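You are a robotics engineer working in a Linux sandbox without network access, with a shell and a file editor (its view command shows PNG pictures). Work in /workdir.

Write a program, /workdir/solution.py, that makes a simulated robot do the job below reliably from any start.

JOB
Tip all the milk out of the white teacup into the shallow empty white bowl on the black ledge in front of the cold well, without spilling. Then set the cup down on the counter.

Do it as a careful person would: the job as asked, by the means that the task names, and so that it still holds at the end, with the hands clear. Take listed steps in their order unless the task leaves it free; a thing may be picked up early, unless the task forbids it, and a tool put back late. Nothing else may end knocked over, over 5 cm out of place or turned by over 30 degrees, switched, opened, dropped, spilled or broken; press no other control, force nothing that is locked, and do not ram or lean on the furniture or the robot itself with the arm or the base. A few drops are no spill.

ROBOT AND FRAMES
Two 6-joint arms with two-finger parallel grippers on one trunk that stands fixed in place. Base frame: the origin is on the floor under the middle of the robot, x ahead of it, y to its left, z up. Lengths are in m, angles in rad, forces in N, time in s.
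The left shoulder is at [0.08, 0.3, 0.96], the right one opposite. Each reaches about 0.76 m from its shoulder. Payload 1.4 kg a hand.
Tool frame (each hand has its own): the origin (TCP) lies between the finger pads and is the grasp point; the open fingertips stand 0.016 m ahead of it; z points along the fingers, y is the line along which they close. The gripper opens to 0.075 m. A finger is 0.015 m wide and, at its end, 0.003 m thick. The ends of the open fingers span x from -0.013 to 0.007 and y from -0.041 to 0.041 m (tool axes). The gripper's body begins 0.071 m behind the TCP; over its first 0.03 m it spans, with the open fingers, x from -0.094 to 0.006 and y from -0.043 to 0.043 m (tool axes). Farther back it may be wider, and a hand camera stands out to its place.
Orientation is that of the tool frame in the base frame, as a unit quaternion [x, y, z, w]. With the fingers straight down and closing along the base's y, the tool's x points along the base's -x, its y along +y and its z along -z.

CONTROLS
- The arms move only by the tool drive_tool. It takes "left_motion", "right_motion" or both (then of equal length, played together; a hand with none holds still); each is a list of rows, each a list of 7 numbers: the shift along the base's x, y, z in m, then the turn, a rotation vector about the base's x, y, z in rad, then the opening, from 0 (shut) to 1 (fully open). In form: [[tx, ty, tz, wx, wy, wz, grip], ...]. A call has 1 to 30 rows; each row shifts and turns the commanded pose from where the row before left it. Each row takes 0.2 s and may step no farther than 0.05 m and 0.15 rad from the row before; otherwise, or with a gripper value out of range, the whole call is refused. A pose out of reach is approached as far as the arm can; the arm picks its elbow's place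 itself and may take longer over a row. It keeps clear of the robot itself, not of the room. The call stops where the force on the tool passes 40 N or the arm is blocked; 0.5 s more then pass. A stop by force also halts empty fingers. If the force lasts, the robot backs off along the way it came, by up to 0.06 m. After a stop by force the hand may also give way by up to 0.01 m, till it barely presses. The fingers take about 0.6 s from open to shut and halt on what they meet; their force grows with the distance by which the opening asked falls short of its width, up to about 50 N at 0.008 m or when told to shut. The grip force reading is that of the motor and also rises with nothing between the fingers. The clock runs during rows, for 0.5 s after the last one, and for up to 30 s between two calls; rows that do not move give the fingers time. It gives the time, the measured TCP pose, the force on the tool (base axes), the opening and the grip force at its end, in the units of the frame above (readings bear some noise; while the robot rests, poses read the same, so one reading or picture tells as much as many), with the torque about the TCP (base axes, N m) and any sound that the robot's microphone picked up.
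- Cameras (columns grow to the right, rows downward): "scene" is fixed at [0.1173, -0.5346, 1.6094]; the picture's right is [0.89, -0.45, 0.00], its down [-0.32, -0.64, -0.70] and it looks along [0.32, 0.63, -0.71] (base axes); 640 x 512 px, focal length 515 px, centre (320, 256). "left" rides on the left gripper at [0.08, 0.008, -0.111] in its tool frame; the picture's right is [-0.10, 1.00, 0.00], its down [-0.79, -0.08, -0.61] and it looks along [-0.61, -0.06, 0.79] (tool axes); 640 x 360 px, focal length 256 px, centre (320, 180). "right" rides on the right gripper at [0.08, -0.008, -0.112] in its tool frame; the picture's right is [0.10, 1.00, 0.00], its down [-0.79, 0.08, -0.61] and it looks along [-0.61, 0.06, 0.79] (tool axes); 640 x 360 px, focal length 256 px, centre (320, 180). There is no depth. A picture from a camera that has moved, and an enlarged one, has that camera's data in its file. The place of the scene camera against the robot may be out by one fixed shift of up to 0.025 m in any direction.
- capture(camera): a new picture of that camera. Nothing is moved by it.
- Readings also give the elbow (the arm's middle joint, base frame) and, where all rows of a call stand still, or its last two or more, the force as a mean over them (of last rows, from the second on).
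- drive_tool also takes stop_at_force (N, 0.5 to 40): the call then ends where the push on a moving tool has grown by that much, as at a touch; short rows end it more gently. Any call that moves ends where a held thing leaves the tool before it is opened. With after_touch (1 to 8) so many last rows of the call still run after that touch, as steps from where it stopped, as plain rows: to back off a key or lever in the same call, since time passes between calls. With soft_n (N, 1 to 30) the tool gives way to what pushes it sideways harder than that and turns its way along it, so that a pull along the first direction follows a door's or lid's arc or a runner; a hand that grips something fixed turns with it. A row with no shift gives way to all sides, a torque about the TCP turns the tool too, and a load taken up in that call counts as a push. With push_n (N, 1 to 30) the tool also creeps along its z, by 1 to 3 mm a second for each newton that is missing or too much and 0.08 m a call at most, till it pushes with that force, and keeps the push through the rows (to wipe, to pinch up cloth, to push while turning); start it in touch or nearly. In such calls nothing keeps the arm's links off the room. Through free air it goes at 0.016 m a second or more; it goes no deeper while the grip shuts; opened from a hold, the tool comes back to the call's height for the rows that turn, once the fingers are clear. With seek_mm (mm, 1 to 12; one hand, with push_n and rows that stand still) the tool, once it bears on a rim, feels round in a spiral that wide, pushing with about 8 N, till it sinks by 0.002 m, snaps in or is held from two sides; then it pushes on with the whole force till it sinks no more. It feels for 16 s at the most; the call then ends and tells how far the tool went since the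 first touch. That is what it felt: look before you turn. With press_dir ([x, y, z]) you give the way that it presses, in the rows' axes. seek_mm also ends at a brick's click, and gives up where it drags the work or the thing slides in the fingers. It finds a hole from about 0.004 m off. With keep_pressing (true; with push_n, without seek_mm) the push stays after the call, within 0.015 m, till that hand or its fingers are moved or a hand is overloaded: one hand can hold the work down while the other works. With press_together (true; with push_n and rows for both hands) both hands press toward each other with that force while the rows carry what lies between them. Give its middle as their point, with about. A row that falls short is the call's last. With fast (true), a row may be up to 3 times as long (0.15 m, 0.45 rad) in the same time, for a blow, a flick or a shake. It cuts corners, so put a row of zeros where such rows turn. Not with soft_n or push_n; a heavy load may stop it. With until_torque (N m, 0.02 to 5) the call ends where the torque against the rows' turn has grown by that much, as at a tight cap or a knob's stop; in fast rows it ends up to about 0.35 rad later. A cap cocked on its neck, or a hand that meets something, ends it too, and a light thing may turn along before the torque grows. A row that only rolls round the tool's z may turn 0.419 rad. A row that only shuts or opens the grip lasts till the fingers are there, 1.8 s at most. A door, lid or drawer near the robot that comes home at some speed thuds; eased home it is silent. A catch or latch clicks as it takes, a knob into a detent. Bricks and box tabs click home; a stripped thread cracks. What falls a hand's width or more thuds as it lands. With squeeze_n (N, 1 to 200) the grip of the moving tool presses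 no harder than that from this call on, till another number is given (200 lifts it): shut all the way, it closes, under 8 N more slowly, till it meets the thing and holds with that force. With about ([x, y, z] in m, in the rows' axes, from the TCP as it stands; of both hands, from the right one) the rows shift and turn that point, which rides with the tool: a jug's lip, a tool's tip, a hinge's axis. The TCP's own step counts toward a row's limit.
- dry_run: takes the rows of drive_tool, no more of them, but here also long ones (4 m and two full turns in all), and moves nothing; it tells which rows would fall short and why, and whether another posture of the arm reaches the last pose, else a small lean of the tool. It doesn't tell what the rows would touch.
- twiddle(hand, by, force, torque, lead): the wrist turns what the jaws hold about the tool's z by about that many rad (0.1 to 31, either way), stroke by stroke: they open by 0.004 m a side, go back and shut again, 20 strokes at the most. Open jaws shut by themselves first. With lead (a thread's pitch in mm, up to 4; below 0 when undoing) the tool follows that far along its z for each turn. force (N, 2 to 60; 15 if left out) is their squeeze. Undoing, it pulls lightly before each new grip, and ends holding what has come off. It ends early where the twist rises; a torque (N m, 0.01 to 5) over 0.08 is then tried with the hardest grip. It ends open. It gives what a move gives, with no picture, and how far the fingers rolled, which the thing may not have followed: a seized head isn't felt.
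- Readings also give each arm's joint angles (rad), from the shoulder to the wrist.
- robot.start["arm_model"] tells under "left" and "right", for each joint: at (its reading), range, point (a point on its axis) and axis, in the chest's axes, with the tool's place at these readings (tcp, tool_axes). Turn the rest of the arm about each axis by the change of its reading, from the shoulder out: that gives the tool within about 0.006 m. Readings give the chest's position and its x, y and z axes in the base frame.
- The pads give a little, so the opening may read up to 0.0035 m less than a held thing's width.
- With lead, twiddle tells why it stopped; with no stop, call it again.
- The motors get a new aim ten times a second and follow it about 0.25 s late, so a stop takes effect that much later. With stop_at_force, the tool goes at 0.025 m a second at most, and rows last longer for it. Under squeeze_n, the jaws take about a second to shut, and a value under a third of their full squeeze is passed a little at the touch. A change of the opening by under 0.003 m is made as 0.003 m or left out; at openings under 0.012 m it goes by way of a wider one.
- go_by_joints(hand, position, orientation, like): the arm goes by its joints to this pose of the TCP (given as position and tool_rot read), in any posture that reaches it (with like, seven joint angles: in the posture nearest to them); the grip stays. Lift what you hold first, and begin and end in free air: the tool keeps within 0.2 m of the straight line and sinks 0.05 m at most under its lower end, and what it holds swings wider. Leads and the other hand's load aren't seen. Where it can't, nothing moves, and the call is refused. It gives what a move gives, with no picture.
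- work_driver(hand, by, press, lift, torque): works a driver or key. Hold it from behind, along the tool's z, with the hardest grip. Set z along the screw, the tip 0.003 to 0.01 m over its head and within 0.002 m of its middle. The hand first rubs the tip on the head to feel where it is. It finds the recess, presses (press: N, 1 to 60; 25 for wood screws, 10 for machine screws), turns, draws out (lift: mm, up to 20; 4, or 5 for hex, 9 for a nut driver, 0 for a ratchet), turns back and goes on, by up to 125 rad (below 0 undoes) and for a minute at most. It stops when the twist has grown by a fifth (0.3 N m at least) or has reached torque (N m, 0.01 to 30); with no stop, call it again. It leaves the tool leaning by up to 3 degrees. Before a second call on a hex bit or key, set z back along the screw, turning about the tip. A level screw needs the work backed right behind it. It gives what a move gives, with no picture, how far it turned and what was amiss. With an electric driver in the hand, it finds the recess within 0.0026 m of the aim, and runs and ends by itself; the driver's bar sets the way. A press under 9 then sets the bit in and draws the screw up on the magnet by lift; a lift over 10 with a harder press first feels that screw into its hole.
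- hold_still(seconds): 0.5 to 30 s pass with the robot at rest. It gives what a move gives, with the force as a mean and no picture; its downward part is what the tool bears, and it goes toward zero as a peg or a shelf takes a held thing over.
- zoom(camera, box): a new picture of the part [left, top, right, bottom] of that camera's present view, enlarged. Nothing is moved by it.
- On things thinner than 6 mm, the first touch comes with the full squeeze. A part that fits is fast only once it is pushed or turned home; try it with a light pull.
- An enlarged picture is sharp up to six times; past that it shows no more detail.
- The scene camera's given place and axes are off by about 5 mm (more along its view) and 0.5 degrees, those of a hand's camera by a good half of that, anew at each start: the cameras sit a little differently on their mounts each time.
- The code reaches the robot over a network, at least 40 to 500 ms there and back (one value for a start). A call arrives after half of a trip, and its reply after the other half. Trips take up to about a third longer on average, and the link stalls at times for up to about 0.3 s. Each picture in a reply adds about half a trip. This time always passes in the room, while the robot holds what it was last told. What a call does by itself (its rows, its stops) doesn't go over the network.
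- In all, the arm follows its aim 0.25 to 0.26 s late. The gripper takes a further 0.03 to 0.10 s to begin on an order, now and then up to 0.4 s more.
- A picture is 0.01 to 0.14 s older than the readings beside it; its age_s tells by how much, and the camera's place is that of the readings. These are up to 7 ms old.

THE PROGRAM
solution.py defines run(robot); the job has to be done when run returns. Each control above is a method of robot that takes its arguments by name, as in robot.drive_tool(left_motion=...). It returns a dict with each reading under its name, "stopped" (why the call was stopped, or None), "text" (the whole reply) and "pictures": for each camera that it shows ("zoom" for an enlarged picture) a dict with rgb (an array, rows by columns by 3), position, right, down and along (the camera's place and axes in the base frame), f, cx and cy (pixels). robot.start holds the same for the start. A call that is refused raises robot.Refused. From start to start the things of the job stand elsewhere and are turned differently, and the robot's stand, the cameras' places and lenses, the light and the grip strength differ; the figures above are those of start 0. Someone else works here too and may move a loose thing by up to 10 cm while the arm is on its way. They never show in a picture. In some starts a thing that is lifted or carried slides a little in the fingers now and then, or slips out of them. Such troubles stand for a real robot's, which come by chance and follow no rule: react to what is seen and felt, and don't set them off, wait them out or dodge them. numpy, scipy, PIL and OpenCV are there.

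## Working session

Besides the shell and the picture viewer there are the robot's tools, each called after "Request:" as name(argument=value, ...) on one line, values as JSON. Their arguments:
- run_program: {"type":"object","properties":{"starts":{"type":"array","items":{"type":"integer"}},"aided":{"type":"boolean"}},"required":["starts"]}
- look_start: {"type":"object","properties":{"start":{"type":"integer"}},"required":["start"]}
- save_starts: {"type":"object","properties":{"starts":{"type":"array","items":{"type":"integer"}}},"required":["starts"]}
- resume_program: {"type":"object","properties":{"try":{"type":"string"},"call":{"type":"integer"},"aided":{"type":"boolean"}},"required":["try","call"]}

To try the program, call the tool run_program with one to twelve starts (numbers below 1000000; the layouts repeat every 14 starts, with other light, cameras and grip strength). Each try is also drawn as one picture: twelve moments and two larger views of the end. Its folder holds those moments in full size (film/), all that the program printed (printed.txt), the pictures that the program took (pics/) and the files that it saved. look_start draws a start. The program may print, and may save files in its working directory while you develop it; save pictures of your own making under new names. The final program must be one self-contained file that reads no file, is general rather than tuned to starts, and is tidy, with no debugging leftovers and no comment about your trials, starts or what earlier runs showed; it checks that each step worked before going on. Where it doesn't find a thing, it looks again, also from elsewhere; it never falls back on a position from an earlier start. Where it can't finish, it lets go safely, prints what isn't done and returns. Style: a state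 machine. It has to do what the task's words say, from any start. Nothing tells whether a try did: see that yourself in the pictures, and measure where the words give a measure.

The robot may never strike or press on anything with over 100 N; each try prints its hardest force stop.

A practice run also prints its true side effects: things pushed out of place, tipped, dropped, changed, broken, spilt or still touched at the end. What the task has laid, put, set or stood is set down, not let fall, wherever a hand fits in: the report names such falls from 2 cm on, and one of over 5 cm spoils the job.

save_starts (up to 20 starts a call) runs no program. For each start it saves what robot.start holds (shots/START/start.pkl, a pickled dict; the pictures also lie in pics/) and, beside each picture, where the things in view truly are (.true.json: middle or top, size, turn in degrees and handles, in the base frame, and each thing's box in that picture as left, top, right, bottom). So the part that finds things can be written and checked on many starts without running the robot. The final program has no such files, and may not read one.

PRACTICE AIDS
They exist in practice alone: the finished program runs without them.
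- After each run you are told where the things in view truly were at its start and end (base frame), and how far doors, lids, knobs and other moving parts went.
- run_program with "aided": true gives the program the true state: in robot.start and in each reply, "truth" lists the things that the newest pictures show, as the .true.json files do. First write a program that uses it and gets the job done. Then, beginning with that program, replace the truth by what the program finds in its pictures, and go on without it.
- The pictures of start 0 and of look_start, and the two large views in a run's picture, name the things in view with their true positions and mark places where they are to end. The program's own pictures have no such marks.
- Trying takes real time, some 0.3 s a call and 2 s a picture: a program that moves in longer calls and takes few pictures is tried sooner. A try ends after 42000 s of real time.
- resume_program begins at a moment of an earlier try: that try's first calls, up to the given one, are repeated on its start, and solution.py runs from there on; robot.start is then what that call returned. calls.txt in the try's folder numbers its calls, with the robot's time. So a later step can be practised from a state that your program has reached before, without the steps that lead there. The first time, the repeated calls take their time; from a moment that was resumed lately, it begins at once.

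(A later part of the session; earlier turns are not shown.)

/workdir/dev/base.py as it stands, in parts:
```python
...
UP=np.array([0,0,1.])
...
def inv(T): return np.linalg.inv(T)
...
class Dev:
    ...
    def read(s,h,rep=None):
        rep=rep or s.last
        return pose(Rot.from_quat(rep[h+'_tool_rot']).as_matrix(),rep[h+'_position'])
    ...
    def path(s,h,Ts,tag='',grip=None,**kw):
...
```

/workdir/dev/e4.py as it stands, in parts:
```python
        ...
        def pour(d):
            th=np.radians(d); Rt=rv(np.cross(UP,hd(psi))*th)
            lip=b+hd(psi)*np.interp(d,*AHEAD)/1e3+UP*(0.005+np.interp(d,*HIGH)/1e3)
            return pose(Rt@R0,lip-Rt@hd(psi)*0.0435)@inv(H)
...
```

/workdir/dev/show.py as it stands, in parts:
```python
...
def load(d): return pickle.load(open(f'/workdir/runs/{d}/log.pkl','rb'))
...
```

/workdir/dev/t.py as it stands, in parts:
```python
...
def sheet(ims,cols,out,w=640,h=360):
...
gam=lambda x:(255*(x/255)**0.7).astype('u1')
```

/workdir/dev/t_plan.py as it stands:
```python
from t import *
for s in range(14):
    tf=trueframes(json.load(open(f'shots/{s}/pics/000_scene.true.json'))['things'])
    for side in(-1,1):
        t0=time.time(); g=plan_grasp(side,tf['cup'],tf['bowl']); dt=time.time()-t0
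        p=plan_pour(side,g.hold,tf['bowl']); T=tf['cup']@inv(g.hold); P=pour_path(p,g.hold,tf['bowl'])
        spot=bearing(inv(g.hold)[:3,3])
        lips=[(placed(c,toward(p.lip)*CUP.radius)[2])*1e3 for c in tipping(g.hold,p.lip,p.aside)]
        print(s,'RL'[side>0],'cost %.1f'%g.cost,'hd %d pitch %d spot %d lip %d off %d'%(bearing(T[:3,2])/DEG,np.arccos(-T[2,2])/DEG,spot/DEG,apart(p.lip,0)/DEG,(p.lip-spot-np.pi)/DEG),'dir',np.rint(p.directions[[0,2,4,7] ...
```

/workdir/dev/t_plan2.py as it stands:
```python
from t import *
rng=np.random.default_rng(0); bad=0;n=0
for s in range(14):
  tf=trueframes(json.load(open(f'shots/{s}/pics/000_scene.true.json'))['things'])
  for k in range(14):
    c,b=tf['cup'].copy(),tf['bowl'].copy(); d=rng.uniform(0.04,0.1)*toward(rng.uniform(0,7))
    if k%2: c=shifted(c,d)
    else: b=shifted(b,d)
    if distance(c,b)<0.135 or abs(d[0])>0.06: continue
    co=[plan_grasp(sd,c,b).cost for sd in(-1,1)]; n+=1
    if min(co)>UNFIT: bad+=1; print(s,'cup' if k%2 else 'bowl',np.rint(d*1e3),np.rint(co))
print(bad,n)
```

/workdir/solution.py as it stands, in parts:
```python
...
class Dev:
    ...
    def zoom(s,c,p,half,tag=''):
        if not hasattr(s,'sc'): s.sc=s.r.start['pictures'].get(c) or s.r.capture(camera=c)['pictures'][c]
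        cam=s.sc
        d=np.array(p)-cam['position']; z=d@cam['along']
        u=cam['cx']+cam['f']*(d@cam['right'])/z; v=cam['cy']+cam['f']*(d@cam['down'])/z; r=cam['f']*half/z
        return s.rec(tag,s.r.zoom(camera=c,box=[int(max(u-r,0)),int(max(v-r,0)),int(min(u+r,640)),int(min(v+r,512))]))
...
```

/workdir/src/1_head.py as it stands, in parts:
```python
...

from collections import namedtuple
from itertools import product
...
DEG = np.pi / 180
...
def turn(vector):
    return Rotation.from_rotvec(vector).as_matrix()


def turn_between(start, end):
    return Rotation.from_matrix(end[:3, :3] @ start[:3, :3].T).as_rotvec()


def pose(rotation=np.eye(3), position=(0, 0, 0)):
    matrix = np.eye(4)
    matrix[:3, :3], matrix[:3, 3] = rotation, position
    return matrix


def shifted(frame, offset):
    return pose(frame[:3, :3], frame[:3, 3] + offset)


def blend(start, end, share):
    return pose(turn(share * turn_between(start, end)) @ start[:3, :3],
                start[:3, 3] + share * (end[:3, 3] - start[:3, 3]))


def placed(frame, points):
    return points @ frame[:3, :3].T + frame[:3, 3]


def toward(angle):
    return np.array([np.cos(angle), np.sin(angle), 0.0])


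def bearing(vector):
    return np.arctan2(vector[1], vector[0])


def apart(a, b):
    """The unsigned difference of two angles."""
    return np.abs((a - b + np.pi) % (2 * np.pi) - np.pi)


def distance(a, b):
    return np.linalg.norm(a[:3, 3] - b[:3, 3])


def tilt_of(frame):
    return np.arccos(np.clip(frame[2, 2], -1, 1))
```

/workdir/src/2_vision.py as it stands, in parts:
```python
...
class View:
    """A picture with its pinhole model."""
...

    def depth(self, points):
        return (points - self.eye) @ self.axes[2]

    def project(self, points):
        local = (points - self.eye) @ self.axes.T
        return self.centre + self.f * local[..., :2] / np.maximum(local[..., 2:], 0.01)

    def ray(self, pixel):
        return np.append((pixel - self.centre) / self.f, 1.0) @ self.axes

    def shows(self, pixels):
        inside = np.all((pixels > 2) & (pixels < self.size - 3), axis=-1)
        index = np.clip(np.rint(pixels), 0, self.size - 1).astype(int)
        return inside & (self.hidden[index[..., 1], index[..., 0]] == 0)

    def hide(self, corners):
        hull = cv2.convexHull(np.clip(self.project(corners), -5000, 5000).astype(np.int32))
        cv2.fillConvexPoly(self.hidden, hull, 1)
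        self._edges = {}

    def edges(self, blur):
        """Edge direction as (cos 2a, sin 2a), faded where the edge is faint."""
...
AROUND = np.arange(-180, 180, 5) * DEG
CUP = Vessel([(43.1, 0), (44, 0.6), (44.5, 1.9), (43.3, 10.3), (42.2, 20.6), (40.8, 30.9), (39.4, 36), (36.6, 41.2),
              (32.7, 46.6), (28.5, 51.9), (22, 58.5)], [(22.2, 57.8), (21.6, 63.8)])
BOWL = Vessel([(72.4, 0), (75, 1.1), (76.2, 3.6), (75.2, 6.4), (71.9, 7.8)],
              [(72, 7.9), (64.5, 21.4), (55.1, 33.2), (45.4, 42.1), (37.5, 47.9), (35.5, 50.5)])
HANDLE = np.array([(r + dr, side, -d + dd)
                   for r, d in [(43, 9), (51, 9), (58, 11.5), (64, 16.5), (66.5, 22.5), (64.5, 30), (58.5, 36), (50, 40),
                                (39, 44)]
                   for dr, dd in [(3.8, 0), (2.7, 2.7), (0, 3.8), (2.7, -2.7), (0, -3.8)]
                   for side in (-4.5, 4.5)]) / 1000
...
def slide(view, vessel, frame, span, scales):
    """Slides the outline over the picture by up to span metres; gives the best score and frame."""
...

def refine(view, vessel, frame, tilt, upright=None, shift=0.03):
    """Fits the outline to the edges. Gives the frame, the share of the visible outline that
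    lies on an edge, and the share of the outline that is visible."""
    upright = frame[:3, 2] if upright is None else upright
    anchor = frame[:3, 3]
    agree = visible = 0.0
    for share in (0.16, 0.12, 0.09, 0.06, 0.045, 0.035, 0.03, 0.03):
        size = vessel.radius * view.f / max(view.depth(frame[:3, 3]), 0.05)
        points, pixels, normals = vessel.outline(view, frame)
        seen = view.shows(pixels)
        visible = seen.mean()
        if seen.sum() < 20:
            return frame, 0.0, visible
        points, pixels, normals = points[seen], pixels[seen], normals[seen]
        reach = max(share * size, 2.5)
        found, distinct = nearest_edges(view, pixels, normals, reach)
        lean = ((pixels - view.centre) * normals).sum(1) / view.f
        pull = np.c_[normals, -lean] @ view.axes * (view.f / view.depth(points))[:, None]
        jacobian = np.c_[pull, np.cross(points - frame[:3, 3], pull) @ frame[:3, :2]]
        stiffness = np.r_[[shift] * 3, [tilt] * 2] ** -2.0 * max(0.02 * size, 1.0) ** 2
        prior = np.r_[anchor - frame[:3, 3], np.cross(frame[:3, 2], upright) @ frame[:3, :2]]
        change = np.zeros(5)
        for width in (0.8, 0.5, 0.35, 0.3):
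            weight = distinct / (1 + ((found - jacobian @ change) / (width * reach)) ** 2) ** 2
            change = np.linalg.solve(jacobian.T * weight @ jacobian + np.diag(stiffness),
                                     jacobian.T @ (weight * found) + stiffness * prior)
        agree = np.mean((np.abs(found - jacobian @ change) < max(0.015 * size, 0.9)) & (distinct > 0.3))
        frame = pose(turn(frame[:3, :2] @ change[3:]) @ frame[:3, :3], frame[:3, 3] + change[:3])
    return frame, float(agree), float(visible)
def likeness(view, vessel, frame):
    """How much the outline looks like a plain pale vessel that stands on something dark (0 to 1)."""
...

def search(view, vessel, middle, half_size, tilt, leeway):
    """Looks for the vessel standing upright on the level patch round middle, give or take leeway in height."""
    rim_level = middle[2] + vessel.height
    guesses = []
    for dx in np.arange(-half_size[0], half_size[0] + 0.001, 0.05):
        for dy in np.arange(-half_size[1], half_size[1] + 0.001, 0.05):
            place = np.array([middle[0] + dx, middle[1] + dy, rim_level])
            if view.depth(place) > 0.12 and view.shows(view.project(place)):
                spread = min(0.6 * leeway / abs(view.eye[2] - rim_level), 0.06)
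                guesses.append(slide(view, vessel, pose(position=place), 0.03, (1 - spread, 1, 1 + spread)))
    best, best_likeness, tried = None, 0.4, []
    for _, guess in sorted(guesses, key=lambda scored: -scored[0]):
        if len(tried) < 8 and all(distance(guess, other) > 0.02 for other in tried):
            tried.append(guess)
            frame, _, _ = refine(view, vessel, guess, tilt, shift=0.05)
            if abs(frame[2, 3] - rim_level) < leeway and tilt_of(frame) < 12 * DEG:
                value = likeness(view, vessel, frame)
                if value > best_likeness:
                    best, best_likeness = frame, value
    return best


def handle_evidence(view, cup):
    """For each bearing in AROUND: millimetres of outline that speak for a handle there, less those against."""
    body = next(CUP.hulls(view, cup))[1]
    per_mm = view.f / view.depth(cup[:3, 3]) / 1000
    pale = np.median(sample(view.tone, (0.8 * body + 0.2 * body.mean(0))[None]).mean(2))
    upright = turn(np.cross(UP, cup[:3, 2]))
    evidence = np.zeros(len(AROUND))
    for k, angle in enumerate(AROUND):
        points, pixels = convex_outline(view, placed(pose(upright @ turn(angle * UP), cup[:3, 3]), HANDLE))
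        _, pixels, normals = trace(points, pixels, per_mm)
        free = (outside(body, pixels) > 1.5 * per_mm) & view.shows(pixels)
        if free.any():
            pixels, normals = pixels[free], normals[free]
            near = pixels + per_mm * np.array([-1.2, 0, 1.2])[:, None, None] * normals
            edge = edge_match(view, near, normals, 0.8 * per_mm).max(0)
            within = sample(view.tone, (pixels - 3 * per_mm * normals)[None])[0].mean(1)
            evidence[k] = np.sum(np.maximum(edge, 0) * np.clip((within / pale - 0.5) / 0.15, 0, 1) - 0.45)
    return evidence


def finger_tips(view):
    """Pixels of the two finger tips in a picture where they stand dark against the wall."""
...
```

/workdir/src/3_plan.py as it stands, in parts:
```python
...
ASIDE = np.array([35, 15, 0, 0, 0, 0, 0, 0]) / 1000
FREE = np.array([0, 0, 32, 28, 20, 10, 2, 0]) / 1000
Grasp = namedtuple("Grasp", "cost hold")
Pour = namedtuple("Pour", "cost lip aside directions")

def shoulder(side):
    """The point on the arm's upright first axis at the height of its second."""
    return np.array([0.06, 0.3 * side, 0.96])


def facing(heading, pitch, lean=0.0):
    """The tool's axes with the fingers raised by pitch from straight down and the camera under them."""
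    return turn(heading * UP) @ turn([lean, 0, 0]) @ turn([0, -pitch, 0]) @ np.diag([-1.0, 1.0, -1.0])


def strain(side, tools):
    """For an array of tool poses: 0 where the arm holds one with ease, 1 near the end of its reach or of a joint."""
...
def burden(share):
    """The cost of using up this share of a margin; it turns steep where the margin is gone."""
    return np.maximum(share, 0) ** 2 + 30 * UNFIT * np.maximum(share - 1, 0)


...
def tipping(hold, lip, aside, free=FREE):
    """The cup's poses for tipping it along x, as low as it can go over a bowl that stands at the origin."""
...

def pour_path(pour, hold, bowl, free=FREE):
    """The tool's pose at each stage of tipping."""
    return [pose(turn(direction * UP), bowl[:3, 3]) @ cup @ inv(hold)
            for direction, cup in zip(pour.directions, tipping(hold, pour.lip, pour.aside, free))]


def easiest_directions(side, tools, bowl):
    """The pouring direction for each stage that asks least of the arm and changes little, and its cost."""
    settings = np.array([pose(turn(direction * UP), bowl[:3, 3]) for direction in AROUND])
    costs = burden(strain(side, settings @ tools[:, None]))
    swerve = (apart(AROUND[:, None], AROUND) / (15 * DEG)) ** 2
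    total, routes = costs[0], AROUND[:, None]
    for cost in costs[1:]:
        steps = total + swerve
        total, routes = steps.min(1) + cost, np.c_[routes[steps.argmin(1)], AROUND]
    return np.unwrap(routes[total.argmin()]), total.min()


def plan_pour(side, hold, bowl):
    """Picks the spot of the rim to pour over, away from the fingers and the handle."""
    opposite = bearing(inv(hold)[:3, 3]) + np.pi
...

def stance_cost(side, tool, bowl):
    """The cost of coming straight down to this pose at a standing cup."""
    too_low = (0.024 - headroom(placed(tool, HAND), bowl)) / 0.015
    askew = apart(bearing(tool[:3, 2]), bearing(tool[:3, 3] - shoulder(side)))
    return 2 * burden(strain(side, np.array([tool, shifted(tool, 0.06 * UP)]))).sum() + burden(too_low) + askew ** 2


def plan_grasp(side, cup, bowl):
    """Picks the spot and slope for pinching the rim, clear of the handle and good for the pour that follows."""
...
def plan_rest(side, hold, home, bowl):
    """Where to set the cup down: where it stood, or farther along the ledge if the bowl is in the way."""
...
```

```bash
cd /workdir && python3 - <<'E'
p='/workdir/src/3_plan.py'; s=open(p).read()
s=s.replace('"cost lip aside directions"','"cost lip aside direction"')
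a=s.index("def pour_path"); b=s.index("def stance_cost")
s=s[:a]+'''def pour_path(pour, hold, bowl, free=FREE):
    """The tool's pose at each stage of tipping."""
    return pose(turn(pour.direction * UP), bowl[:3, 3]) @ tipping(hold, pour.lip, pour.aside, free) @ inv(hold)


def plan_pour(side, hold, bowl):
    """Picks a spot of the rim away from the fingers and the handle, and a direction of pouring that suits the arm."""
    settings = np.array([pose(turn(direction * UP), bowl[:3, 3]) for direction in AROUND])
    opposite = bearing(inv(hold)[:3, 3]) + np.pi
    plans = []
    for offset, nearer in product(np.arange(-45, 46, 15) * DEG, (0, 0.014, 0.028)):
        lip, aside = opposite + offset, -side * (ASIDE + nearer)
        effort = burden(strain(side, settings @ (tipping(hold, lip, aside) @ inv(hold))[:, None])).sum(0)
        near_handle = burden((85 * DEG - apart(lip, 0)) / (50 * DEG))
        cost = effort.min() + 3 * near_handle + (offset / (35 * DEG)) ** 2 + (nearer / 0.014) ** 2
        plans.append(Pour(cost, lip, aside, AROUND[effort.argmin()]))
    return min(plans, key=lambda plan: plan.cost)


'''+s[b:]
s=s.replace("[:30]:","[:15]:")
open(p,'w').write(s)
E
sed -i 's/np.rint(p.directions\[\[0,2,4,7\]\]\/DEG)/np.rint(p.direction\/DEG)/' dev/t_plan.py; python3 dev/t_plan.py | grep -E "^(10|13|7) "; python3 dev/t_plan2.py
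cat > /tmp/a.py <<'E'
import sys; sys.path.insert(0,'/workdir/dev')
from t import *
for p in [(0.38,0.47,1.12),(0.38,0.47,1.15),(0.34,0.47,1.15),(0.42,0.47,1.12),(0.34,0.47,1.18)]:
  for pit in (45,55,62):
    print(p,pit,[round(float(strain(1,pose(facing(h*DEG,pit*DEG),p))),2) for h in(-20,-30,-40,-50)])
# finger outline, to tighten the mask
L=pickle.load(open('runs/005_start0/log.pkl','rb'))
def hand_parts(opening):
    y=opening/2
    fingers=[np.array([(x,s*w,z) for x,z,t in((0.008,0.018,0.005),(-0.009,0.018,0.005),(0.008,-0.035,0.026),(0.008,-0.06,0.027),(-0.08,-0.06,0.027)) for w in(y-0.002,y+t)]) for s in(-1,1)]
    return fingers+[np.array([(x,w,z) for x in(-0.096,0.008) for w in(-0.047,0.047) for z in(-0.055,-0.11)])]
ims=[];last=None
for i,(tag,cmd,rep) in enumerate(L):
    if 'right_position' in rep: last=rep
    for c,p in (rep.get('pictures') or {}).items():
        if i in (6,8,24,0) and c!='scene' and (i,c)!=(0,'left'):
            V=View(p); T=pose(Rotation.from_quat(last[c+'_tool_rot']).as_matrix(),last[c+'_position'])
            for q in hand_parts(last[c+'_opening']): V.hide(placed(T,q))
            im=gam(gam(p['rgb'])); cs,_=cv2.findContours(V.hidden,cv2.RETR_LIST,cv2.CHAIN_APPROX_NONE); cv2.drawContours(im,cs,-1,(0,255,0)); ims.append(im[::-1,::-1])
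            np.set_printoptions(precision=4); print((inv(T)@pose(V.axes.T,V.eye))[:3].ravel())
sheet(ims,2,'/tmp/s.png')
E
python3 /tmp/a.py
```

```text
7 R cost 1.8 hd -13 pitch 62 spot -75 lip 119 off 15 dir 140.0 str [20.1 20.1 19.5 19.1 18.6 18.1 17.4 16.7] [78 71 30 18 10  9 12 13] 0.1s 0.0
7 L cost 0.8 hd -21 pitch 56 spot 115 lip 64 off 0 dir -135.0 str [21.2 21.2 20.5 20.1 19.6 18.8 17.9 16.9] [78 71 34 26 19 11 12 13] 0.2s -0.0
10 R cost 4.4 hd 41 pitch 62 spot -135 lip 74 off 29 dir 135.0 str [21.3 21.2 20.4 19.8 19.1 18.5 17.8 17.5] [78 71 36 22 13  9 12 35] 0.2s 0.014
10 L cost 7213.1 hd -45 pitch 62 spot -24 lip 155 off 0 dir -110.0 str [21.5 21.8 21.4 21.2 20.9 20.4 19.8 19.1] [78 71 30 18 10  9 12 13] 0.0s -0.0
13 R cost 2.1 hd 15 pitch 62 spot -85 lip 124 off 30 dir 135.0 str [20.5 20.4 19.6 19.  18.4 17.8 17.1 16.8] [78 71 30 18 10  9 12 35] 0.2s 0.0
13 L cost 1.4 hd -21 pitch 62 spot 75 lip 89 off 14 dir -110.0 str [20.9 21.3 21.1 21.  20.8 20.4 19.9 19.1] [78 71 31 18 10  9 12 13] 0.0s -0.0
10 bowl [59. 45.  0.] [7327. 3982.]
10 bowl [46. 12.  0.] [1790. 3982.]
2 96
(0.38, 0.47, 1.12) 45 [0.66, 1.21, 1.88, 2.71]
(0.38, 0.47, 1.12) 55 [0.1, 0.83, 1.71, 2.72]
(0.38, 0.47, 1.12) 62 [0.11, 0.55, 1.66, 2.85]
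(0.38, 0.47, 1.15) 45 [1.1, 1.72, 2.68, 3.28]
(0.38, 0.47, 1.15) 55 [0.49, 1.25, 2.25, 3.49]
(0.38, 0.47, 1.15) 62 [0.11, 0.94, 2.14, 3.73]
(0.34, 0.47, 1.15) 45 [1.26, 1.85, 2.56, 3.61]
(0.34, 0.47, 1.15) 55 [0.82, 1.6, 2.5, 3.53]
(0.34, 0.47, 1.15) 62 [0.48, 1.47, 2.57, 3.66]
(0.42, 0.47, 1.12) 45 [0.56, 1.14, 1.93, 2.87]
(0.42, 0.47, 1.12) 55 [0.0, 0.58, 1.52, 3.0]
(0.42, 0.47, 1.12) 62 [0.0, 0.26, 1.3, 2.83]
(0.34, 0.47, 1.18) 45 [1.77, 2.54, 3.33, 3.7]
(0.34, 0.47, 1.18) 55 [1.23, 2.1, 3.42, 4.0]
(0.34, 0.47, 1.18) 62 [0.86, 1.91, 3.19, 4.31]
[ 0.0954 -0.7862 -0.6106  0.0799  0.9954  0.0751  0.0589 -0.0077 -0.0004 -0.6134  0.7898 -0.1114]
[-0.098  -0.786  -0.6104  0.0815  0.9952 -0.0785 -0.0587  0.0078 -0.0017 -0.6132  0.7899 -0.1117]
[ 0.0978 -0.7867 -0.6096  0.08    0.9952  0.078   0.059  -0.0078  0.0012 -0.6124  0.7905 -0.1113]
[ 0.0954 -0.7857 -0.6111  0.0799  0.9954  0.0756  0.0582 -0.0082  0.0005 -0.6139  0.7894 -0.1114]
```

View /tmp/s.png

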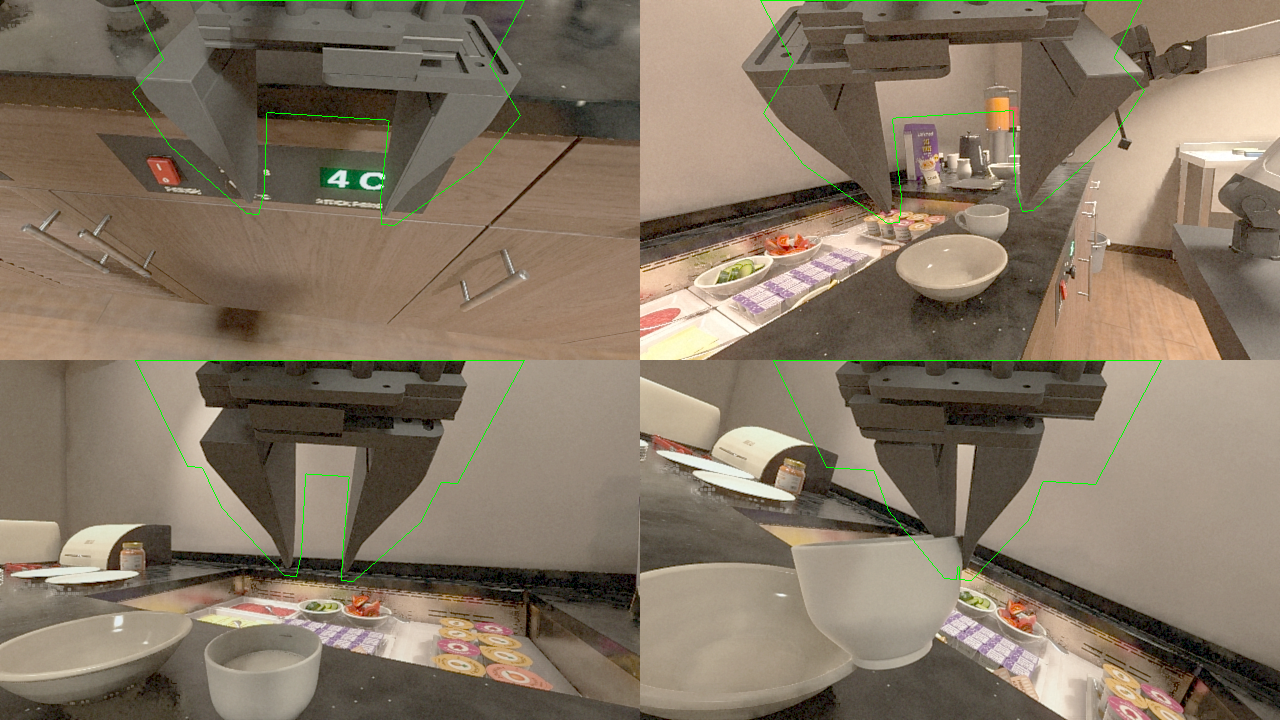

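```bash
cd /workdir && python3 - <<'E'
p='/workdir/src/2_vision.py'; s=open(p).read()
s=s.replace('''    def depth(self, points):
''','''    @property
    def frame(self):
        return pose(self.axes.T, self.eye)

    @frame.setter
    def frame(self, frame):
        self.axes, self.eye = frame[:3, :3].T, frame[:3, 3]

    def depth(self, points):
''',1)
s=s.replace('''    def shows(self, pixels):
''','''    def box(self, point, radius):
        half = radius * self.f / self.depth(point)
        return np.clip(self.project(point) + [[-half], [half]], 0, self.size).astype(int).ravel().tolist()

    def shows(self, pixels):
''',1)
a=s.index("def search("); b=s.index("def handle_evidence")
s=s[:a]+'''def search(view, vessel, middle, extent, tilt):
    """Looks for the vessel standing upright with its rim within extent (x, y, z) of middle; None if it isn't seen."""
    guesses = []
    for offset in product(*(np.arange(-half, half + 0.001, 0.05) for half in extent)):
        place = middle + offset
        if view.depth(place) > 0.12 and view.shows(view.project(place)):
            guesses.append(slide(view, vessel, pose(position=place), 0.03, (0.945, 1, 1.055)))
    best, best_likeness, tried = None, 0.4, []
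    for _, guess in sorted(guesses, key=lambda scored: -scored[0]):
        if len(tried) < 8 and all(distance(guess, other) > 0.02 for other in tried):
            tried.append(guess)
            frame, _, _ = refine(view, vessel, guess, tilt, shift=0.05)
            if abs(frame[2, 3] - middle[2]) < extent[2] + 0.06 and tilt_of(frame) < 12 * DEG:
                value = likeness(view, vessel, frame)
                if value > best_likeness:
                    best, best_likeness = frame, value
    return best


def track(view, vessel, guesses, span, tilt):
    """Measures the vessel within span metres of one of the guesses; None if it isn't there."""
    scales = 1 + span / view.depth(guesses[0][:3, 3]) * np.linspace(-1, 1, 5)
    _, frame = max((slide(view, vessel, guess, span, scales) for guess in guesses), key=lambda scored: scored[0])
    frame, agree, visible = refine(view, vessel, frame, tilt)
    return frame if agree > 0.55 and visible > 0.25 else None


'''+s[b:]
s=s.replace("def refine(view, vessel, frame, tilt, upright=None, shift=0.03):\n    \"\"\"Fits the outline to the edges. Gives the frame, the share of the visible outline that\n    lies on an edge, and the share of the outline that is visible.\"\"\"\n    upright = frame[:3, 2] if upright is None else upright\n    anchor = frame[:3, 3]\n",
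"def refine(view, vessel, frame, tilt, shift=0.03):\n    \"\"\"Fits the outline to the edges, expecting frame to be off by about tilt and shift. Gives the frame,\n    the share of the visible outline that lies on an edge, and the share of the outline that is visible.\"\"\"\n    axis, anchor = frame[:3, 2], frame[:3, 3]\n")
s=s.replace("np.cross(frame[:3, 2], upright) @","np.cross(frame[:3, 2], axis) @")
s=s.replace("    upright = turn(np.cross(UP, cup[:3, 2]))\n","    lean = turn(np.cross(UP, cup[:3, 2]))\n").replace("pose(upright @ turn(angle * UP)","pose(lean @ turn(angle * UP)")
s+='''

def hand_parts(opening):
    """Convex blocks in the tool frame that cover the fingers and the gripper's body."""
    section = [(0.008, 0.018, 0.005), (-0.009, 0.018, 0.005), (0.008, -0.06, 0.032), (-0.08, -0.06, 0.032)]
    fingers = [np.array([(x, sign * (opening / 2 + y), z) for x, z, thick in section for y in (-0.002, thick)])
               for sign in (-1, 1)]
    return [*fingers, np.array([*product([-0.096, 0.008], [-0.045, 0.045], [-0.06, -0.11])])]

'''
open(p,'w').write(s)
p='/workdir/src/1_head.py'; s=open(p).read()
s=s.rstrip('\n')+'''


def upright(frame):
    return pose(turn(np.cross(frame[:3, 2], UP)) @ frame[:3, :3], frame[:3, 3])

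'''
open(p,'w').write(s)
E
cat > src/4_arm.py <<'E'

# ---------------------------------------------------------------- the robot

Pace = namedtuple("Pace", "speed spin")
BRISK = Pace(0.18, 0.55)
STEADY = Pace(0.08, 0.35)
GENTLE = Pace(0.04, 0.2)
POURING = Pace(0.06, 0.22)

ROW_TIME = 0.2
AJAR = 0.4


class Trouble(Exception):
    """A step did not come out as it should."""


class Arm:
    """One arm with its gripper and camera. Its pose is the reading, corrected by what the camera has shown."""

    def __init__(self, robot, name, side):
        self.robot, self.name, self.side = robot, name, side
        self.reading, self.opening = self.read(robot.start)
        self.camera = inv(self.reading) @ View(robot.start["pictures"][name]).frame
        self.camera_shift = np.zeros(3)
        self.skew = pose()
        self.grip = 1.0

    def read(self, reply):
        rotation = Rotation.from_quat(reply[self.name + "_tool_rot"]).as_matrix()
        return pose(rotation, reply[self.name + "_position"]), reply[self.name + "_opening"]

    @property
    def tool(self):
        return self.reading @ self.skew

    @property
    def holding(self):
        return self.grip == 0 and self.opening > 0.002

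    def drive(self, steps):
        rows = [[*map(float, step), self.grip] for step in steps]
        reply = self.robot.drive_tool(**{self.name + "_motion": rows})
        self.reading, self.opening = self.read(reply)
        if reply["stopped"]:
            raise Trouble(f"the {self.name} arm was stopped ({reply['stopped']})")

    def set_grip(self, grip, rows=1):
        self.grip = grip
        self.drive(np.zeros((rows, 6)))

    def glide(self, waypoints, pace):
        """Moves through the poses, easing in and out. Steps count from the measured pose, which makes up for sag."""
        path = [self.tool, *waypoints]
        clock = np.cumsum([0] + [max(distance(a, b) / pace.speed, np.linalg.norm(turn_between(a, b)) / pace.spin, 0.001)
                                 for a, b in zip(path, path[1:])])
        calls = int(np.ceil(clock[-1] / ROW_TIME / 28))
        rows = int(np.ceil(clock[-1] / ROW_TIME / calls)) + 2
        ease = np.tile([min(k + 1, rows - k, 3) for k in range(rows)], calls)
        marks = np.interp(np.r_[0, ease.cumsum()] / ease.sum() * clock[-1], clock, np.arange(len(path)))
        legs = np.minimum(marks.astype(int), len(path) - 2)
        poses = [blend(path[leg], path[leg + 1], mark - leg) for leg, mark in zip(legs, marks)]
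        steps = np.array([np.r_[b[:3, 3] - a[:3, 3], turn_between(a, b)] for a, b in zip(poses, poses[1:])])
        for part in np.split(steps, calls):
            self.drive(part)
        if distance(self.tool, path[-1]) > 0.07:
            raise Trouble(f"the {self.name} arm fell short of its aim")

    def settle(self, goal, tolerance):
        for _ in range(3):
            if distance(self.tool, goal) > tolerance:
                self.glide([goal], GENTLE)

    def travel(self, goal):
        """Moves the empty hand to a pose above the counter, first rising clear of what stands there."""
        rise = 0.995 - self.tool[2, 3]
        if rise > 0.02:
            self.glide([shifted(self.tool, rise * UP)], BRISK)
        self.glide([goal], BRISK)

    def rest(self):
        self.travel(pose(facing(0, 75 * DEG), shoulder(self.side) + [0.36, 0, 0.16]))

    def overlook(self, point, swing=0.0):
        """Moves to where the camera looks down at the point from the arm's side."""
        line = (point - shoulder(self.side)) * [1, 1, 0]
        away = np.linalg.norm(line) - np.clip(np.linalg.norm(line) - 0.13, 0.27, 0.44)
        heading = bearing(line) + swing
        self.travel(pose(facing(heading, 38 * DEG), point - away * toward(heading) + 0.13 * UP))

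    def stand_by(self, point):
        """Moves out of the other arm's way, with the point in view."""
        place = np.array([0.38, point[1] + 0.38 * self.side, 1.12])
        self.travel(pose(facing(bearing(place - shoulder(self.side)) - 57 * DEG * self.side, 58 * DEG), place))

    def look(self, box=None):
        if box is None:
            view = View(self.robot.capture(camera=self.name)["pictures"][self.name])
        else:
            view = View(self.robot.zoom(camera=self.name, box=box)["pictures"]["zoom"])
        self.reading = view.frame @ inv(self.camera)
        view.frame = self.tool @ shifted(self.camera, self.camera_shift)
        for part in hand_parts(self.opening):
            view.hide(placed(self.tool, part))
        return view

    def calibrate(self):
        """Finds how the camera sits on its mount from where it sees the tips of the open fingers."""
        view = self.look([220, 110, 420, 222])
        view.frame = self.camera
        tips = finger_tips(view)
        if len(tips) == 2:
            rays = np.array([view.ray(tip) for tip in tips])
            depths = np.linalg.lstsq(rays.T * [-1, 1], [0, self.opening + 0.003, 0], rcond=None)[0]
            shift = [0.0062, 0, 0.0155] - (view.eye + depths @ rays / 2)
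            if np.linalg.norm(shift) < 0.012:
                self.camera_shift = shift
                return True
        return False

    def level(self, axis):
        """Corrects the arm's pose by the seen axis of something that stands upright.
        Gives the same correction for what was measured from here."""
        rotation = turn(np.cross(axis, UP) / np.linalg.norm(axis))
        correction = pose(rotation, self.tool[:3, 3] - rotation @ self.tool[:3, 3])
        self.skew = inv(self.reading) @ correction @ self.tool
        return correction


class Lookout:
    """A camera at rest that follows the bowl from a known place."""

    def __init__(self, look, view, bowl):
        self.look = look
        self.start = bowl
        self.first = self.last = search(view, BOWL, bowl[:3, 3], (0.05, 0.05, 0.05), 0.06)

    def find_bowl(self):
        if self.first is None:
            return None
        view = self.look()
        seen = track(view, BOWL, [self.last], 0.006, 0.005)
        if seen is None:
            seen = search(view, BOWL, self.last[:3, 3], (0.1, 0.1, 0), 0.06)
        if seen is None:
            return None
        self.last = seen
        return shifted(self.start, (seen[:3, 3] - self.first[:3, 3]) * [1, 1, 0])

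E
cat > src/5_job.py <<'E'

# ---------------------------------------------------------------- the job

WORK_AREA = np.array([0.55, 0.0, 0.955])
CARRY_HEIGHT = 0.075
SETBACKS = 5


class Job:
    """The state machine. Each state is a method that does one step, checks it and gives the next state."""

    def __init__(self, robot):
        self.robot = robot
        self.hand, self.helper = Arm(robot, "right", -1), Arm(robot, "left", 1)
        self.cup = self.bowl = self.watched_bowl = self.hold = self.pour = None
        self.handle_hint = np.zeros(len(AROUND))
        self.lookouts = []
        self.tipped = self.poured = False
        self.standing = True
        self.setbacks = 0

    def run(self):
        state = self.survey
        visits = Counter()
        while state is not None:
            try:
                visits[state] += 1
                if visits[state] > 5:
                    raise Trouble("no progress")
                state = state()
            except (Trouble, self.robot.Refused) as trouble:
                print(f"Setback in {state.__name__}: {trouble}.")
                visits.clear()
                state = self.recover()
        undone = [text for done, text in [(self.poured, "the milk is not all in the bowl"),
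                                          (self.standing, "the cup is not seen standing on the counter")] if not done]
        print(f"Not done: {' and '.join(undone)}." if undone else "Done: the milk is in the bowl, the cup is set down.")

    def recover(self):
        """After a setback the cup is put down and let go, before another try or before giving up."""
        self.setbacks += 1
        if self.setbacks > SETBACKS + 3:
            return None
        if self.hand.holding:
            return self.right_cup if self.tipped else self.bring_back
        return self.release

    # States

    def survey(self):
        """Finds cup and bowl roughly."""
        cup = bowl = None
        for view, tilt in self.wide_views():
            if cup is None:
                cup = search(view, CUP, WORK_AREA, (0.2, 0.4, 0), tilt)
                if cup is not None:
                    self.handle_hint = handle_evidence(view, cup)
            if bowl is None:
                bowl = search(view, BOWL, WORK_AREA, (0.2, 0.4, 0), tilt)
            if cup is not None and bowl is not None:
                self.cup, self.bowl = pose(turn(AROUND[self.handle_hint.argmax()] * UP), cup[:3, 3]), upright(bowl)
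                return self.choose_hand
        print(f"The {'cup' if cup is None else 'bowl'} is not to be seen from anywhere.")
        return self.finish

    def choose_hand(self):
        """Gives the job to the arm that does it more easily; the other one keeps an eye on the bowl."""
        def cost(arm):
            across_bowl = arm.side * (self.bowl[1, 3] - self.cup[1, 3]) > 0
            return plan_grasp(arm.side, self.cup, self.bowl).cost + 4 * across_bowl
        self.hand.rest()
        self.hand, self.helper = sorted([self.hand, self.helper], key=cost)
        self.helper.stand_by(self.bowl[:3, 3])
        self.hand.grip = 1.0
        self.hand.rest()
        if not self.hand.calibrate():
            self.hand.glide([shifted(self.hand.tool, 0.08 * UP)], BRISK)
            self.hand.calibrate()
        return self.inspect

    def inspect(self):
        """Measures cup, handle and bowl with the working hand's camera, and plans the pinch."""
        self.hand.grip = AJAR
        for swing in (0, 0.3, -0.3):
            self.hand.overlook(0.6 * self.cup[:3, 3] + 0.4 * self.bowl[:3, 3], swing)
            view = self.hand.look()
            others = [(look, look()) for look in (self.helper.look, self.look_at_scene)]
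            cup = search(view, CUP, self.cup[:3, 3], (0.1, 0.1, 0.025), 0.08)
            bowl = search(view, BOWL, self.bowl[:3, 3], (0.1, 0.1, 0.025), 0.08)
            if cup is not None and bowl is not None:
                break
        else:
            return self.survey
        evidence = handle_evidence(self.hand.look(view.box(cup[:3, 3] - 0.02 * UP, 0.1)), cup) + 0.3 * self.handle_hint
        correction = self.hand.level(cup[:3, 2] + bowl[:3, 2])
        self.cup = pose(turn(AROUND[evidence.argmax()] * UP), placed(correction, cup[:3, 3]))
        self.bowl = self.watched_bowl = upright(correction @ bowl)
        self.lookouts = [Lookout(look, first, self.bowl) for look, first in others]
        self.standing = True
        if self.poured:
            return self.finish
        cost, self.hold = plan_grasp(self.hand.side, self.cup, self.bowl)
        if cost < UNFIT:
            return self.hover
        if plan_grasp(self.helper.side, self.cup, self.bowl).cost < UNFIT:
            return self.choose_hand
        print("Neither arm reaches both the cup and the bowl.")
        return self.finish

    def hover(self):
        """Brings the fingers over the rim in two steps, following the cup by eye."""
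        for back, height in [(0.06, 0.065), (0.0, 0.03)]:
            pinch = self.cup @ inv(self.hold)
            above = shifted(pinch, height * UP - back * toward(bearing(pinch[:3, 2])))
            self.hand.glide([shifted(above, 0.02 * UP), above], BRISK if back else STEADY)
            cup = track(self.hand.look(), CUP, [self.cup], 0.03, 0.05)
            if cup is None or self.bowl_moved():
                return self.withdraw
            self.cup = upright(self.hand.level(cup[:3, 2]) @ cup)
        return self.straddle

    def straddle(self):
        """Lowers one finger inside and one outside the cup's wall."""
        self.hand.settle(self.cup @ inv(self.hold), 0.0015)
        cup = track(self.hand.look(), CUP, [self.cup], 0.012, 0.01)
        if cup is None:
            return self.withdraw
        self.cup = upright(cup)
        return self.pinch if distance(self.hand.tool, self.cup @ inv(self.hold)) < 0.004 else self.straddle

    def pinch(self):
        self.hand.set_grip(0.17)
        self.hand.set_grip(0, rows=3)
        if not 0.002 < self.hand.opening < 0.009:
            raise Trouble("the fingers have not shut on the cup's wall")
        self.measure_hold()
        self.cup = upright(self.hand.tool @ self.hold)
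        return self.lift

    def lift(self):
        """Lifts the cup a little, to see that the pinch bears it."""
        self.standing = False
        self.hand.glide([shifted(self.hand.tool, 0.045 * UP)], GENTLE)
        self.measure_hold()
        self.require_firm_hold()
        return self.carry

    def carry(self):
        """Takes the cup over the bowl and leans it, short of where milk flows."""
        self.bowl_moved()
        self.pour = plan_pour(self.hand.side, self.hold, self.bowl)
        if self.pour.cost > 3 * UNFIT:
            raise Trouble("the bowl is out of this arm's reach")
        self.hand.glide([self.aloft(self.hand.tool @ self.hold), *self.stages()[:2]], STEADY)
        return self.aim

    def aim(self):
        """Checks in one picture of both that the cup is where it should be over the bowl."""
        if self.bowl_moved():
            return self.carry
        if not self.measure_bowl():
            raise Trouble("the bowl is not seen under the cup")
        self.require_firm_hold()
        if distance(self.hand.tool, self.stages()[1]) < 0.018:
            return self.tip
        self.hand.glide(self.stages()[1:2], GENTLE)
        return self.aim

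    def tip(self):
        """Pours out most of the milk, and looks whether cup and bowl have stayed in place."""
        self.tipped = True
        self.hand.glide(self.stages()[2:6], POURING)
        if not self.measure_bowl() and self.bowl_moved():
            raise Trouble("the bowl has been moved")
        return self.drain

    def drain(self):
        """Turns the cup past level and waits for the last of the milk."""
        self.hand.glide(self.stages()[TILTS >= min(self.cup_tilt() + 5 * DEG, TILTS[-1])], STEADY)
        self.robot.hold_still(seconds=2.0)
        self.measure_hold()
        self.poured = self.cup_tilt() > 100 * DEG
        return self.right_cup if self.poured else self.drain

    def right_cup(self):
        """Turns the cup upright again over the bowl, where it may drip."""
        stages = pour_path(self.pour, self.hold, self.bowl, 0 * FREE)
        self.hand.glide(stages[TILTS <= self.cup_tilt()][::-1], BRISK if self.poured else STEADY)
        self.tipped = False
        return self.bring_back

    def bring_back(self):
        """Takes the cup over a free place on the counter."""
        self.bowl_moved()
        self.cup = plan_rest(self.hand.side, self.hold, self.cup, self.bowl)
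        self.hand.glide([self.aloft(self.hand.tool @ self.hold), self.aloft(self.cup)], STEADY)
        self.measure_hold()
        return self.bring_back if self.bowl_moved() else self.set_down

    def set_down(self):
        """Lowers the cup until the counter bears it: then the hand stops following its command."""
        rest = self.cup @ inv(self.hold)
        self.hand.glide([shifted(rest, 0.01 * UP)], STEADY)
        held_back = 0.0
        for _ in range(6):
            goal = shifted(rest, (self.hand.tool[2, 3] - 0.014 - rest[2, 3]) * UP)
            self.hand.glide([goal], GENTLE)
            held_back += self.hand.tool[2, 3] - goal[2, 3]
            if held_back > 0.012 and self.hand.tool[2, 3] < rest[2, 3] + 0.012:
                return self.release
        raise Trouble("the cup has not met the counter")

    def release(self):
        self.tipped = False
        self.hand.set_grip(AJAR, rows=2)
        if self.hand.opening < 0.02:
            raise Trouble("the fingers have not opened")
        return self.withdraw

    def withdraw(self):
        """Takes the open hand up and back, and looks whether the cup stands."""
        above = shifted(self.hand.tool, np.clip(self.cup[2, 3] + 0.06 - self.hand.tool[2, 3], 0, 0.1) * UP)
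        self.hand.glide([above, shifted(above, -0.05 * toward(bearing(above[:3, 2])))], STEADY)
        cup = track(self.hand.look(), CUP, [self.cup], 0.03, 0.05)
        self.standing = cup is not None and tilt_of(cup) < 8 * DEG and abs(cup[2, 3] - self.cup[2, 3]) < 0.02
        return self.finish if self.poured and self.standing or self.setbacks > SETBACKS else self.inspect

    def finish(self):
        self.hand.rest()
        self.helper.rest()

    # Looks and checks that the states share

    def look_at_scene(self):
        return View(self.robot.capture(camera="scene")["pictures"]["scene"])

    def wide_views(self):
        """Pictures of the work area from one place after another, each with how far its camera may lean."""
        yield self.look_at_scene(), 0.01
        for arm in (self.hand, self.helper):
            arm.stand_by(WORK_AREA)
        yield self.look_at_scene(), 0.01
        for arm in (self.hand, self.helper):
            for along in (0.15, 0, -0.15):
                arm.overlook(WORK_AREA + [0, along * arm.side, 0])
                yield arm.look(), 0.08
            arm.stand_by(WORK_AREA)

    def bowl_moved(self):
        """Asks the lookouts whether someone has moved the bowl, and if so notes its new place."""
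        for lookout in self.lookouts:
            bowl = lookout.find_bowl()
            if bowl is not None:
                moved = distance(bowl, self.watched_bowl) > 0.02
                if moved:
                    self.bowl = self.watched_bowl = bowl
                return moved
        return False

    def measure_hold(self):
        """Measures how the cup sits in the fingers, where it may have slid or swung. Gives the picture."""
        if not self.hand.holding:
            raise Trouble("the cup has slipped out of the fingers")
        view = self.hand.look()
        guesses = [self.hand.tool @ pose(turn([0, swing, 0])) @ self.hold for swing in (0, -0.2, 0.2, -0.4, 0.4)]
        cup = track(view, CUP, guesses, 0.012, 0.05)
        if cup is not None:
            self.hold = inv(self.hand.tool) @ cup
        return view

    def require_firm_hold(self):
        if inv(self.hold)[2, 3] > 0.007:
            raise Trouble("the cup hangs at the very tips of the fingers")

    def measure_bowl(self):
        """Measures the hold and the bowl in one picture; tells whether the bowl was seen."""
        view = self.measure_hold()
        for part in (*CUP.parts, HANDLE):
            view.hide(placed(self.hand.tool @ self.hold, part + 0.1 * (part - part.mean(0))))
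        bowl = track(view, BOWL, [self.bowl], 0.03, 0.02)
        if bowl is not None:
            self.bowl = upright(bowl)
        return bowl is not None

    def cup_tilt(self):
        return tilt_of(self.hand.tool @ self.hold)

    def stages(self):
        return pour_path(self.pour, self.hold, self.bowl)

    def aloft(self, cup):
        """The tool's pose that holds the cup upright over this place, high enough to pass over the bowl."""
        return shifted(upright(cup), (self.cup[2, 3] + CARRY_HEIGHT - cup[2, 3]) * UP) @ inv(self.hold)


def run(robot):
    Job(robot).run()
E
sed -i 's/from collections import namedtuple/from collections import Counter, namedtuple/' src/1_head.py
cat > dev/tail.py <<'E'


# ---- development harness
import pickle, time as _time, traceback
_LOG=[]; _FITS=[]; _NOW={'state':'start'}
class _Proxy:
    def __init__(s,r): s._r=r; s.start=r.start; s.Refused=r.Refused; _LOG.append(('start','start',{},r.start))
    def __getattr__(s,n):
        def f(**kw):
            rep=getattr(s._r,n)(**kw); _LOG.append((_NOW['state'],n,kw,rep))
            if 'time_s' in rep: _NOW['t']=rep['time_s']
            ex=[l[:160] for l in rep['text'].split('\n') if any(w in l for w in('reach','sound','heard','slid','slip','left the'))]
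            if ex: print('  !',len(_LOG)-1,_NOW['state'],ex)
            return rep
        return f
_vi=View.__init__
def _vinit(s,p):
    _vi(s,p); s.idx=len(_LOG)-1
View.__init__=_vinit
def _spy(fn):
    def g(view,ves,*a):
        t=_time.process_time(); r=fn(view,ves,*a)
        _FITS.append(dict(kind=fn.__name__,state=_NOW['state'],idx=view.idx,frame=view.frame,hidden=np.packbits(view.hidden),ves='cup' if ves is CUP else 'bowl',args=a,res=r,tool=_NOW['job'].hand.tool,dt=_time.process_time()-t))
        return r
    return g
search=_spy(search); track=_spy(track)
_STATES=[]
def _wrap(name):
    fn=getattr(Job,name)
    def g(self):
        _NOW['state']=name; _NOW['job']=self
        _STATES.append((name,len(_LOG)-1,_NOW.get('t',0),dict(cup=self.cup,bowl=self.bowl,hold=self.hold,pour=self.pour and tuple(self.pour),hand=self.hand.name,tool=self.hand.tool,skew=self.hand.skew,shift=self.hand.camera_shift,camera=self.hand.camera)))
        if name==STOP:
            self.hand.glide([shifted(self.hand.tool,0.05*UP)],BRISK); return self.finish
        r=HOOK(self,name) if 'HOOK' in globals() else None
        return r or fn(self)
    g.__name__=name; setattr(Job,name,g)
for _n in 'survey choose_hand inspect hover straddle pinch lift carry aim tip drain right_cup bring_back set_down release withdraw finish'.split(): _wrap(_n)
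_run=run
def run(robot):
    try: _run(_Proxy(robot))
    except Exception: print(traceback.format_exc()[-900:])
    finally:
        print(' '.join(f'{n[:4]}{i}' for n,i,t,_ in _STATES))
        pickle.dump((_LOG,_FITS,_STATES),open('log.pkl','wb'))
E
cat > dev/build.sh <<'E'
#!/bin/bash
# build.sh            -> final
# build.sh STOP [extra.py] -> with harness
cd /workdir; cat src/*.py > solution.py
if [ -n "$1" ]; then echo -e "\nSTOP='$1'" >> solution.py; cat dev/tail.py >> solution.py; shift; for f in "$@"; do cat $f >> solution.py; done; fi
python3 -c "import ast;ast.parse(open('/workdir/solution.py').read())" && wc -l solution.py
E
chmod +x dev/build.sh; dev/build.sh pinch; python3 -c "import solution"
```

```text
991 solution.py
```

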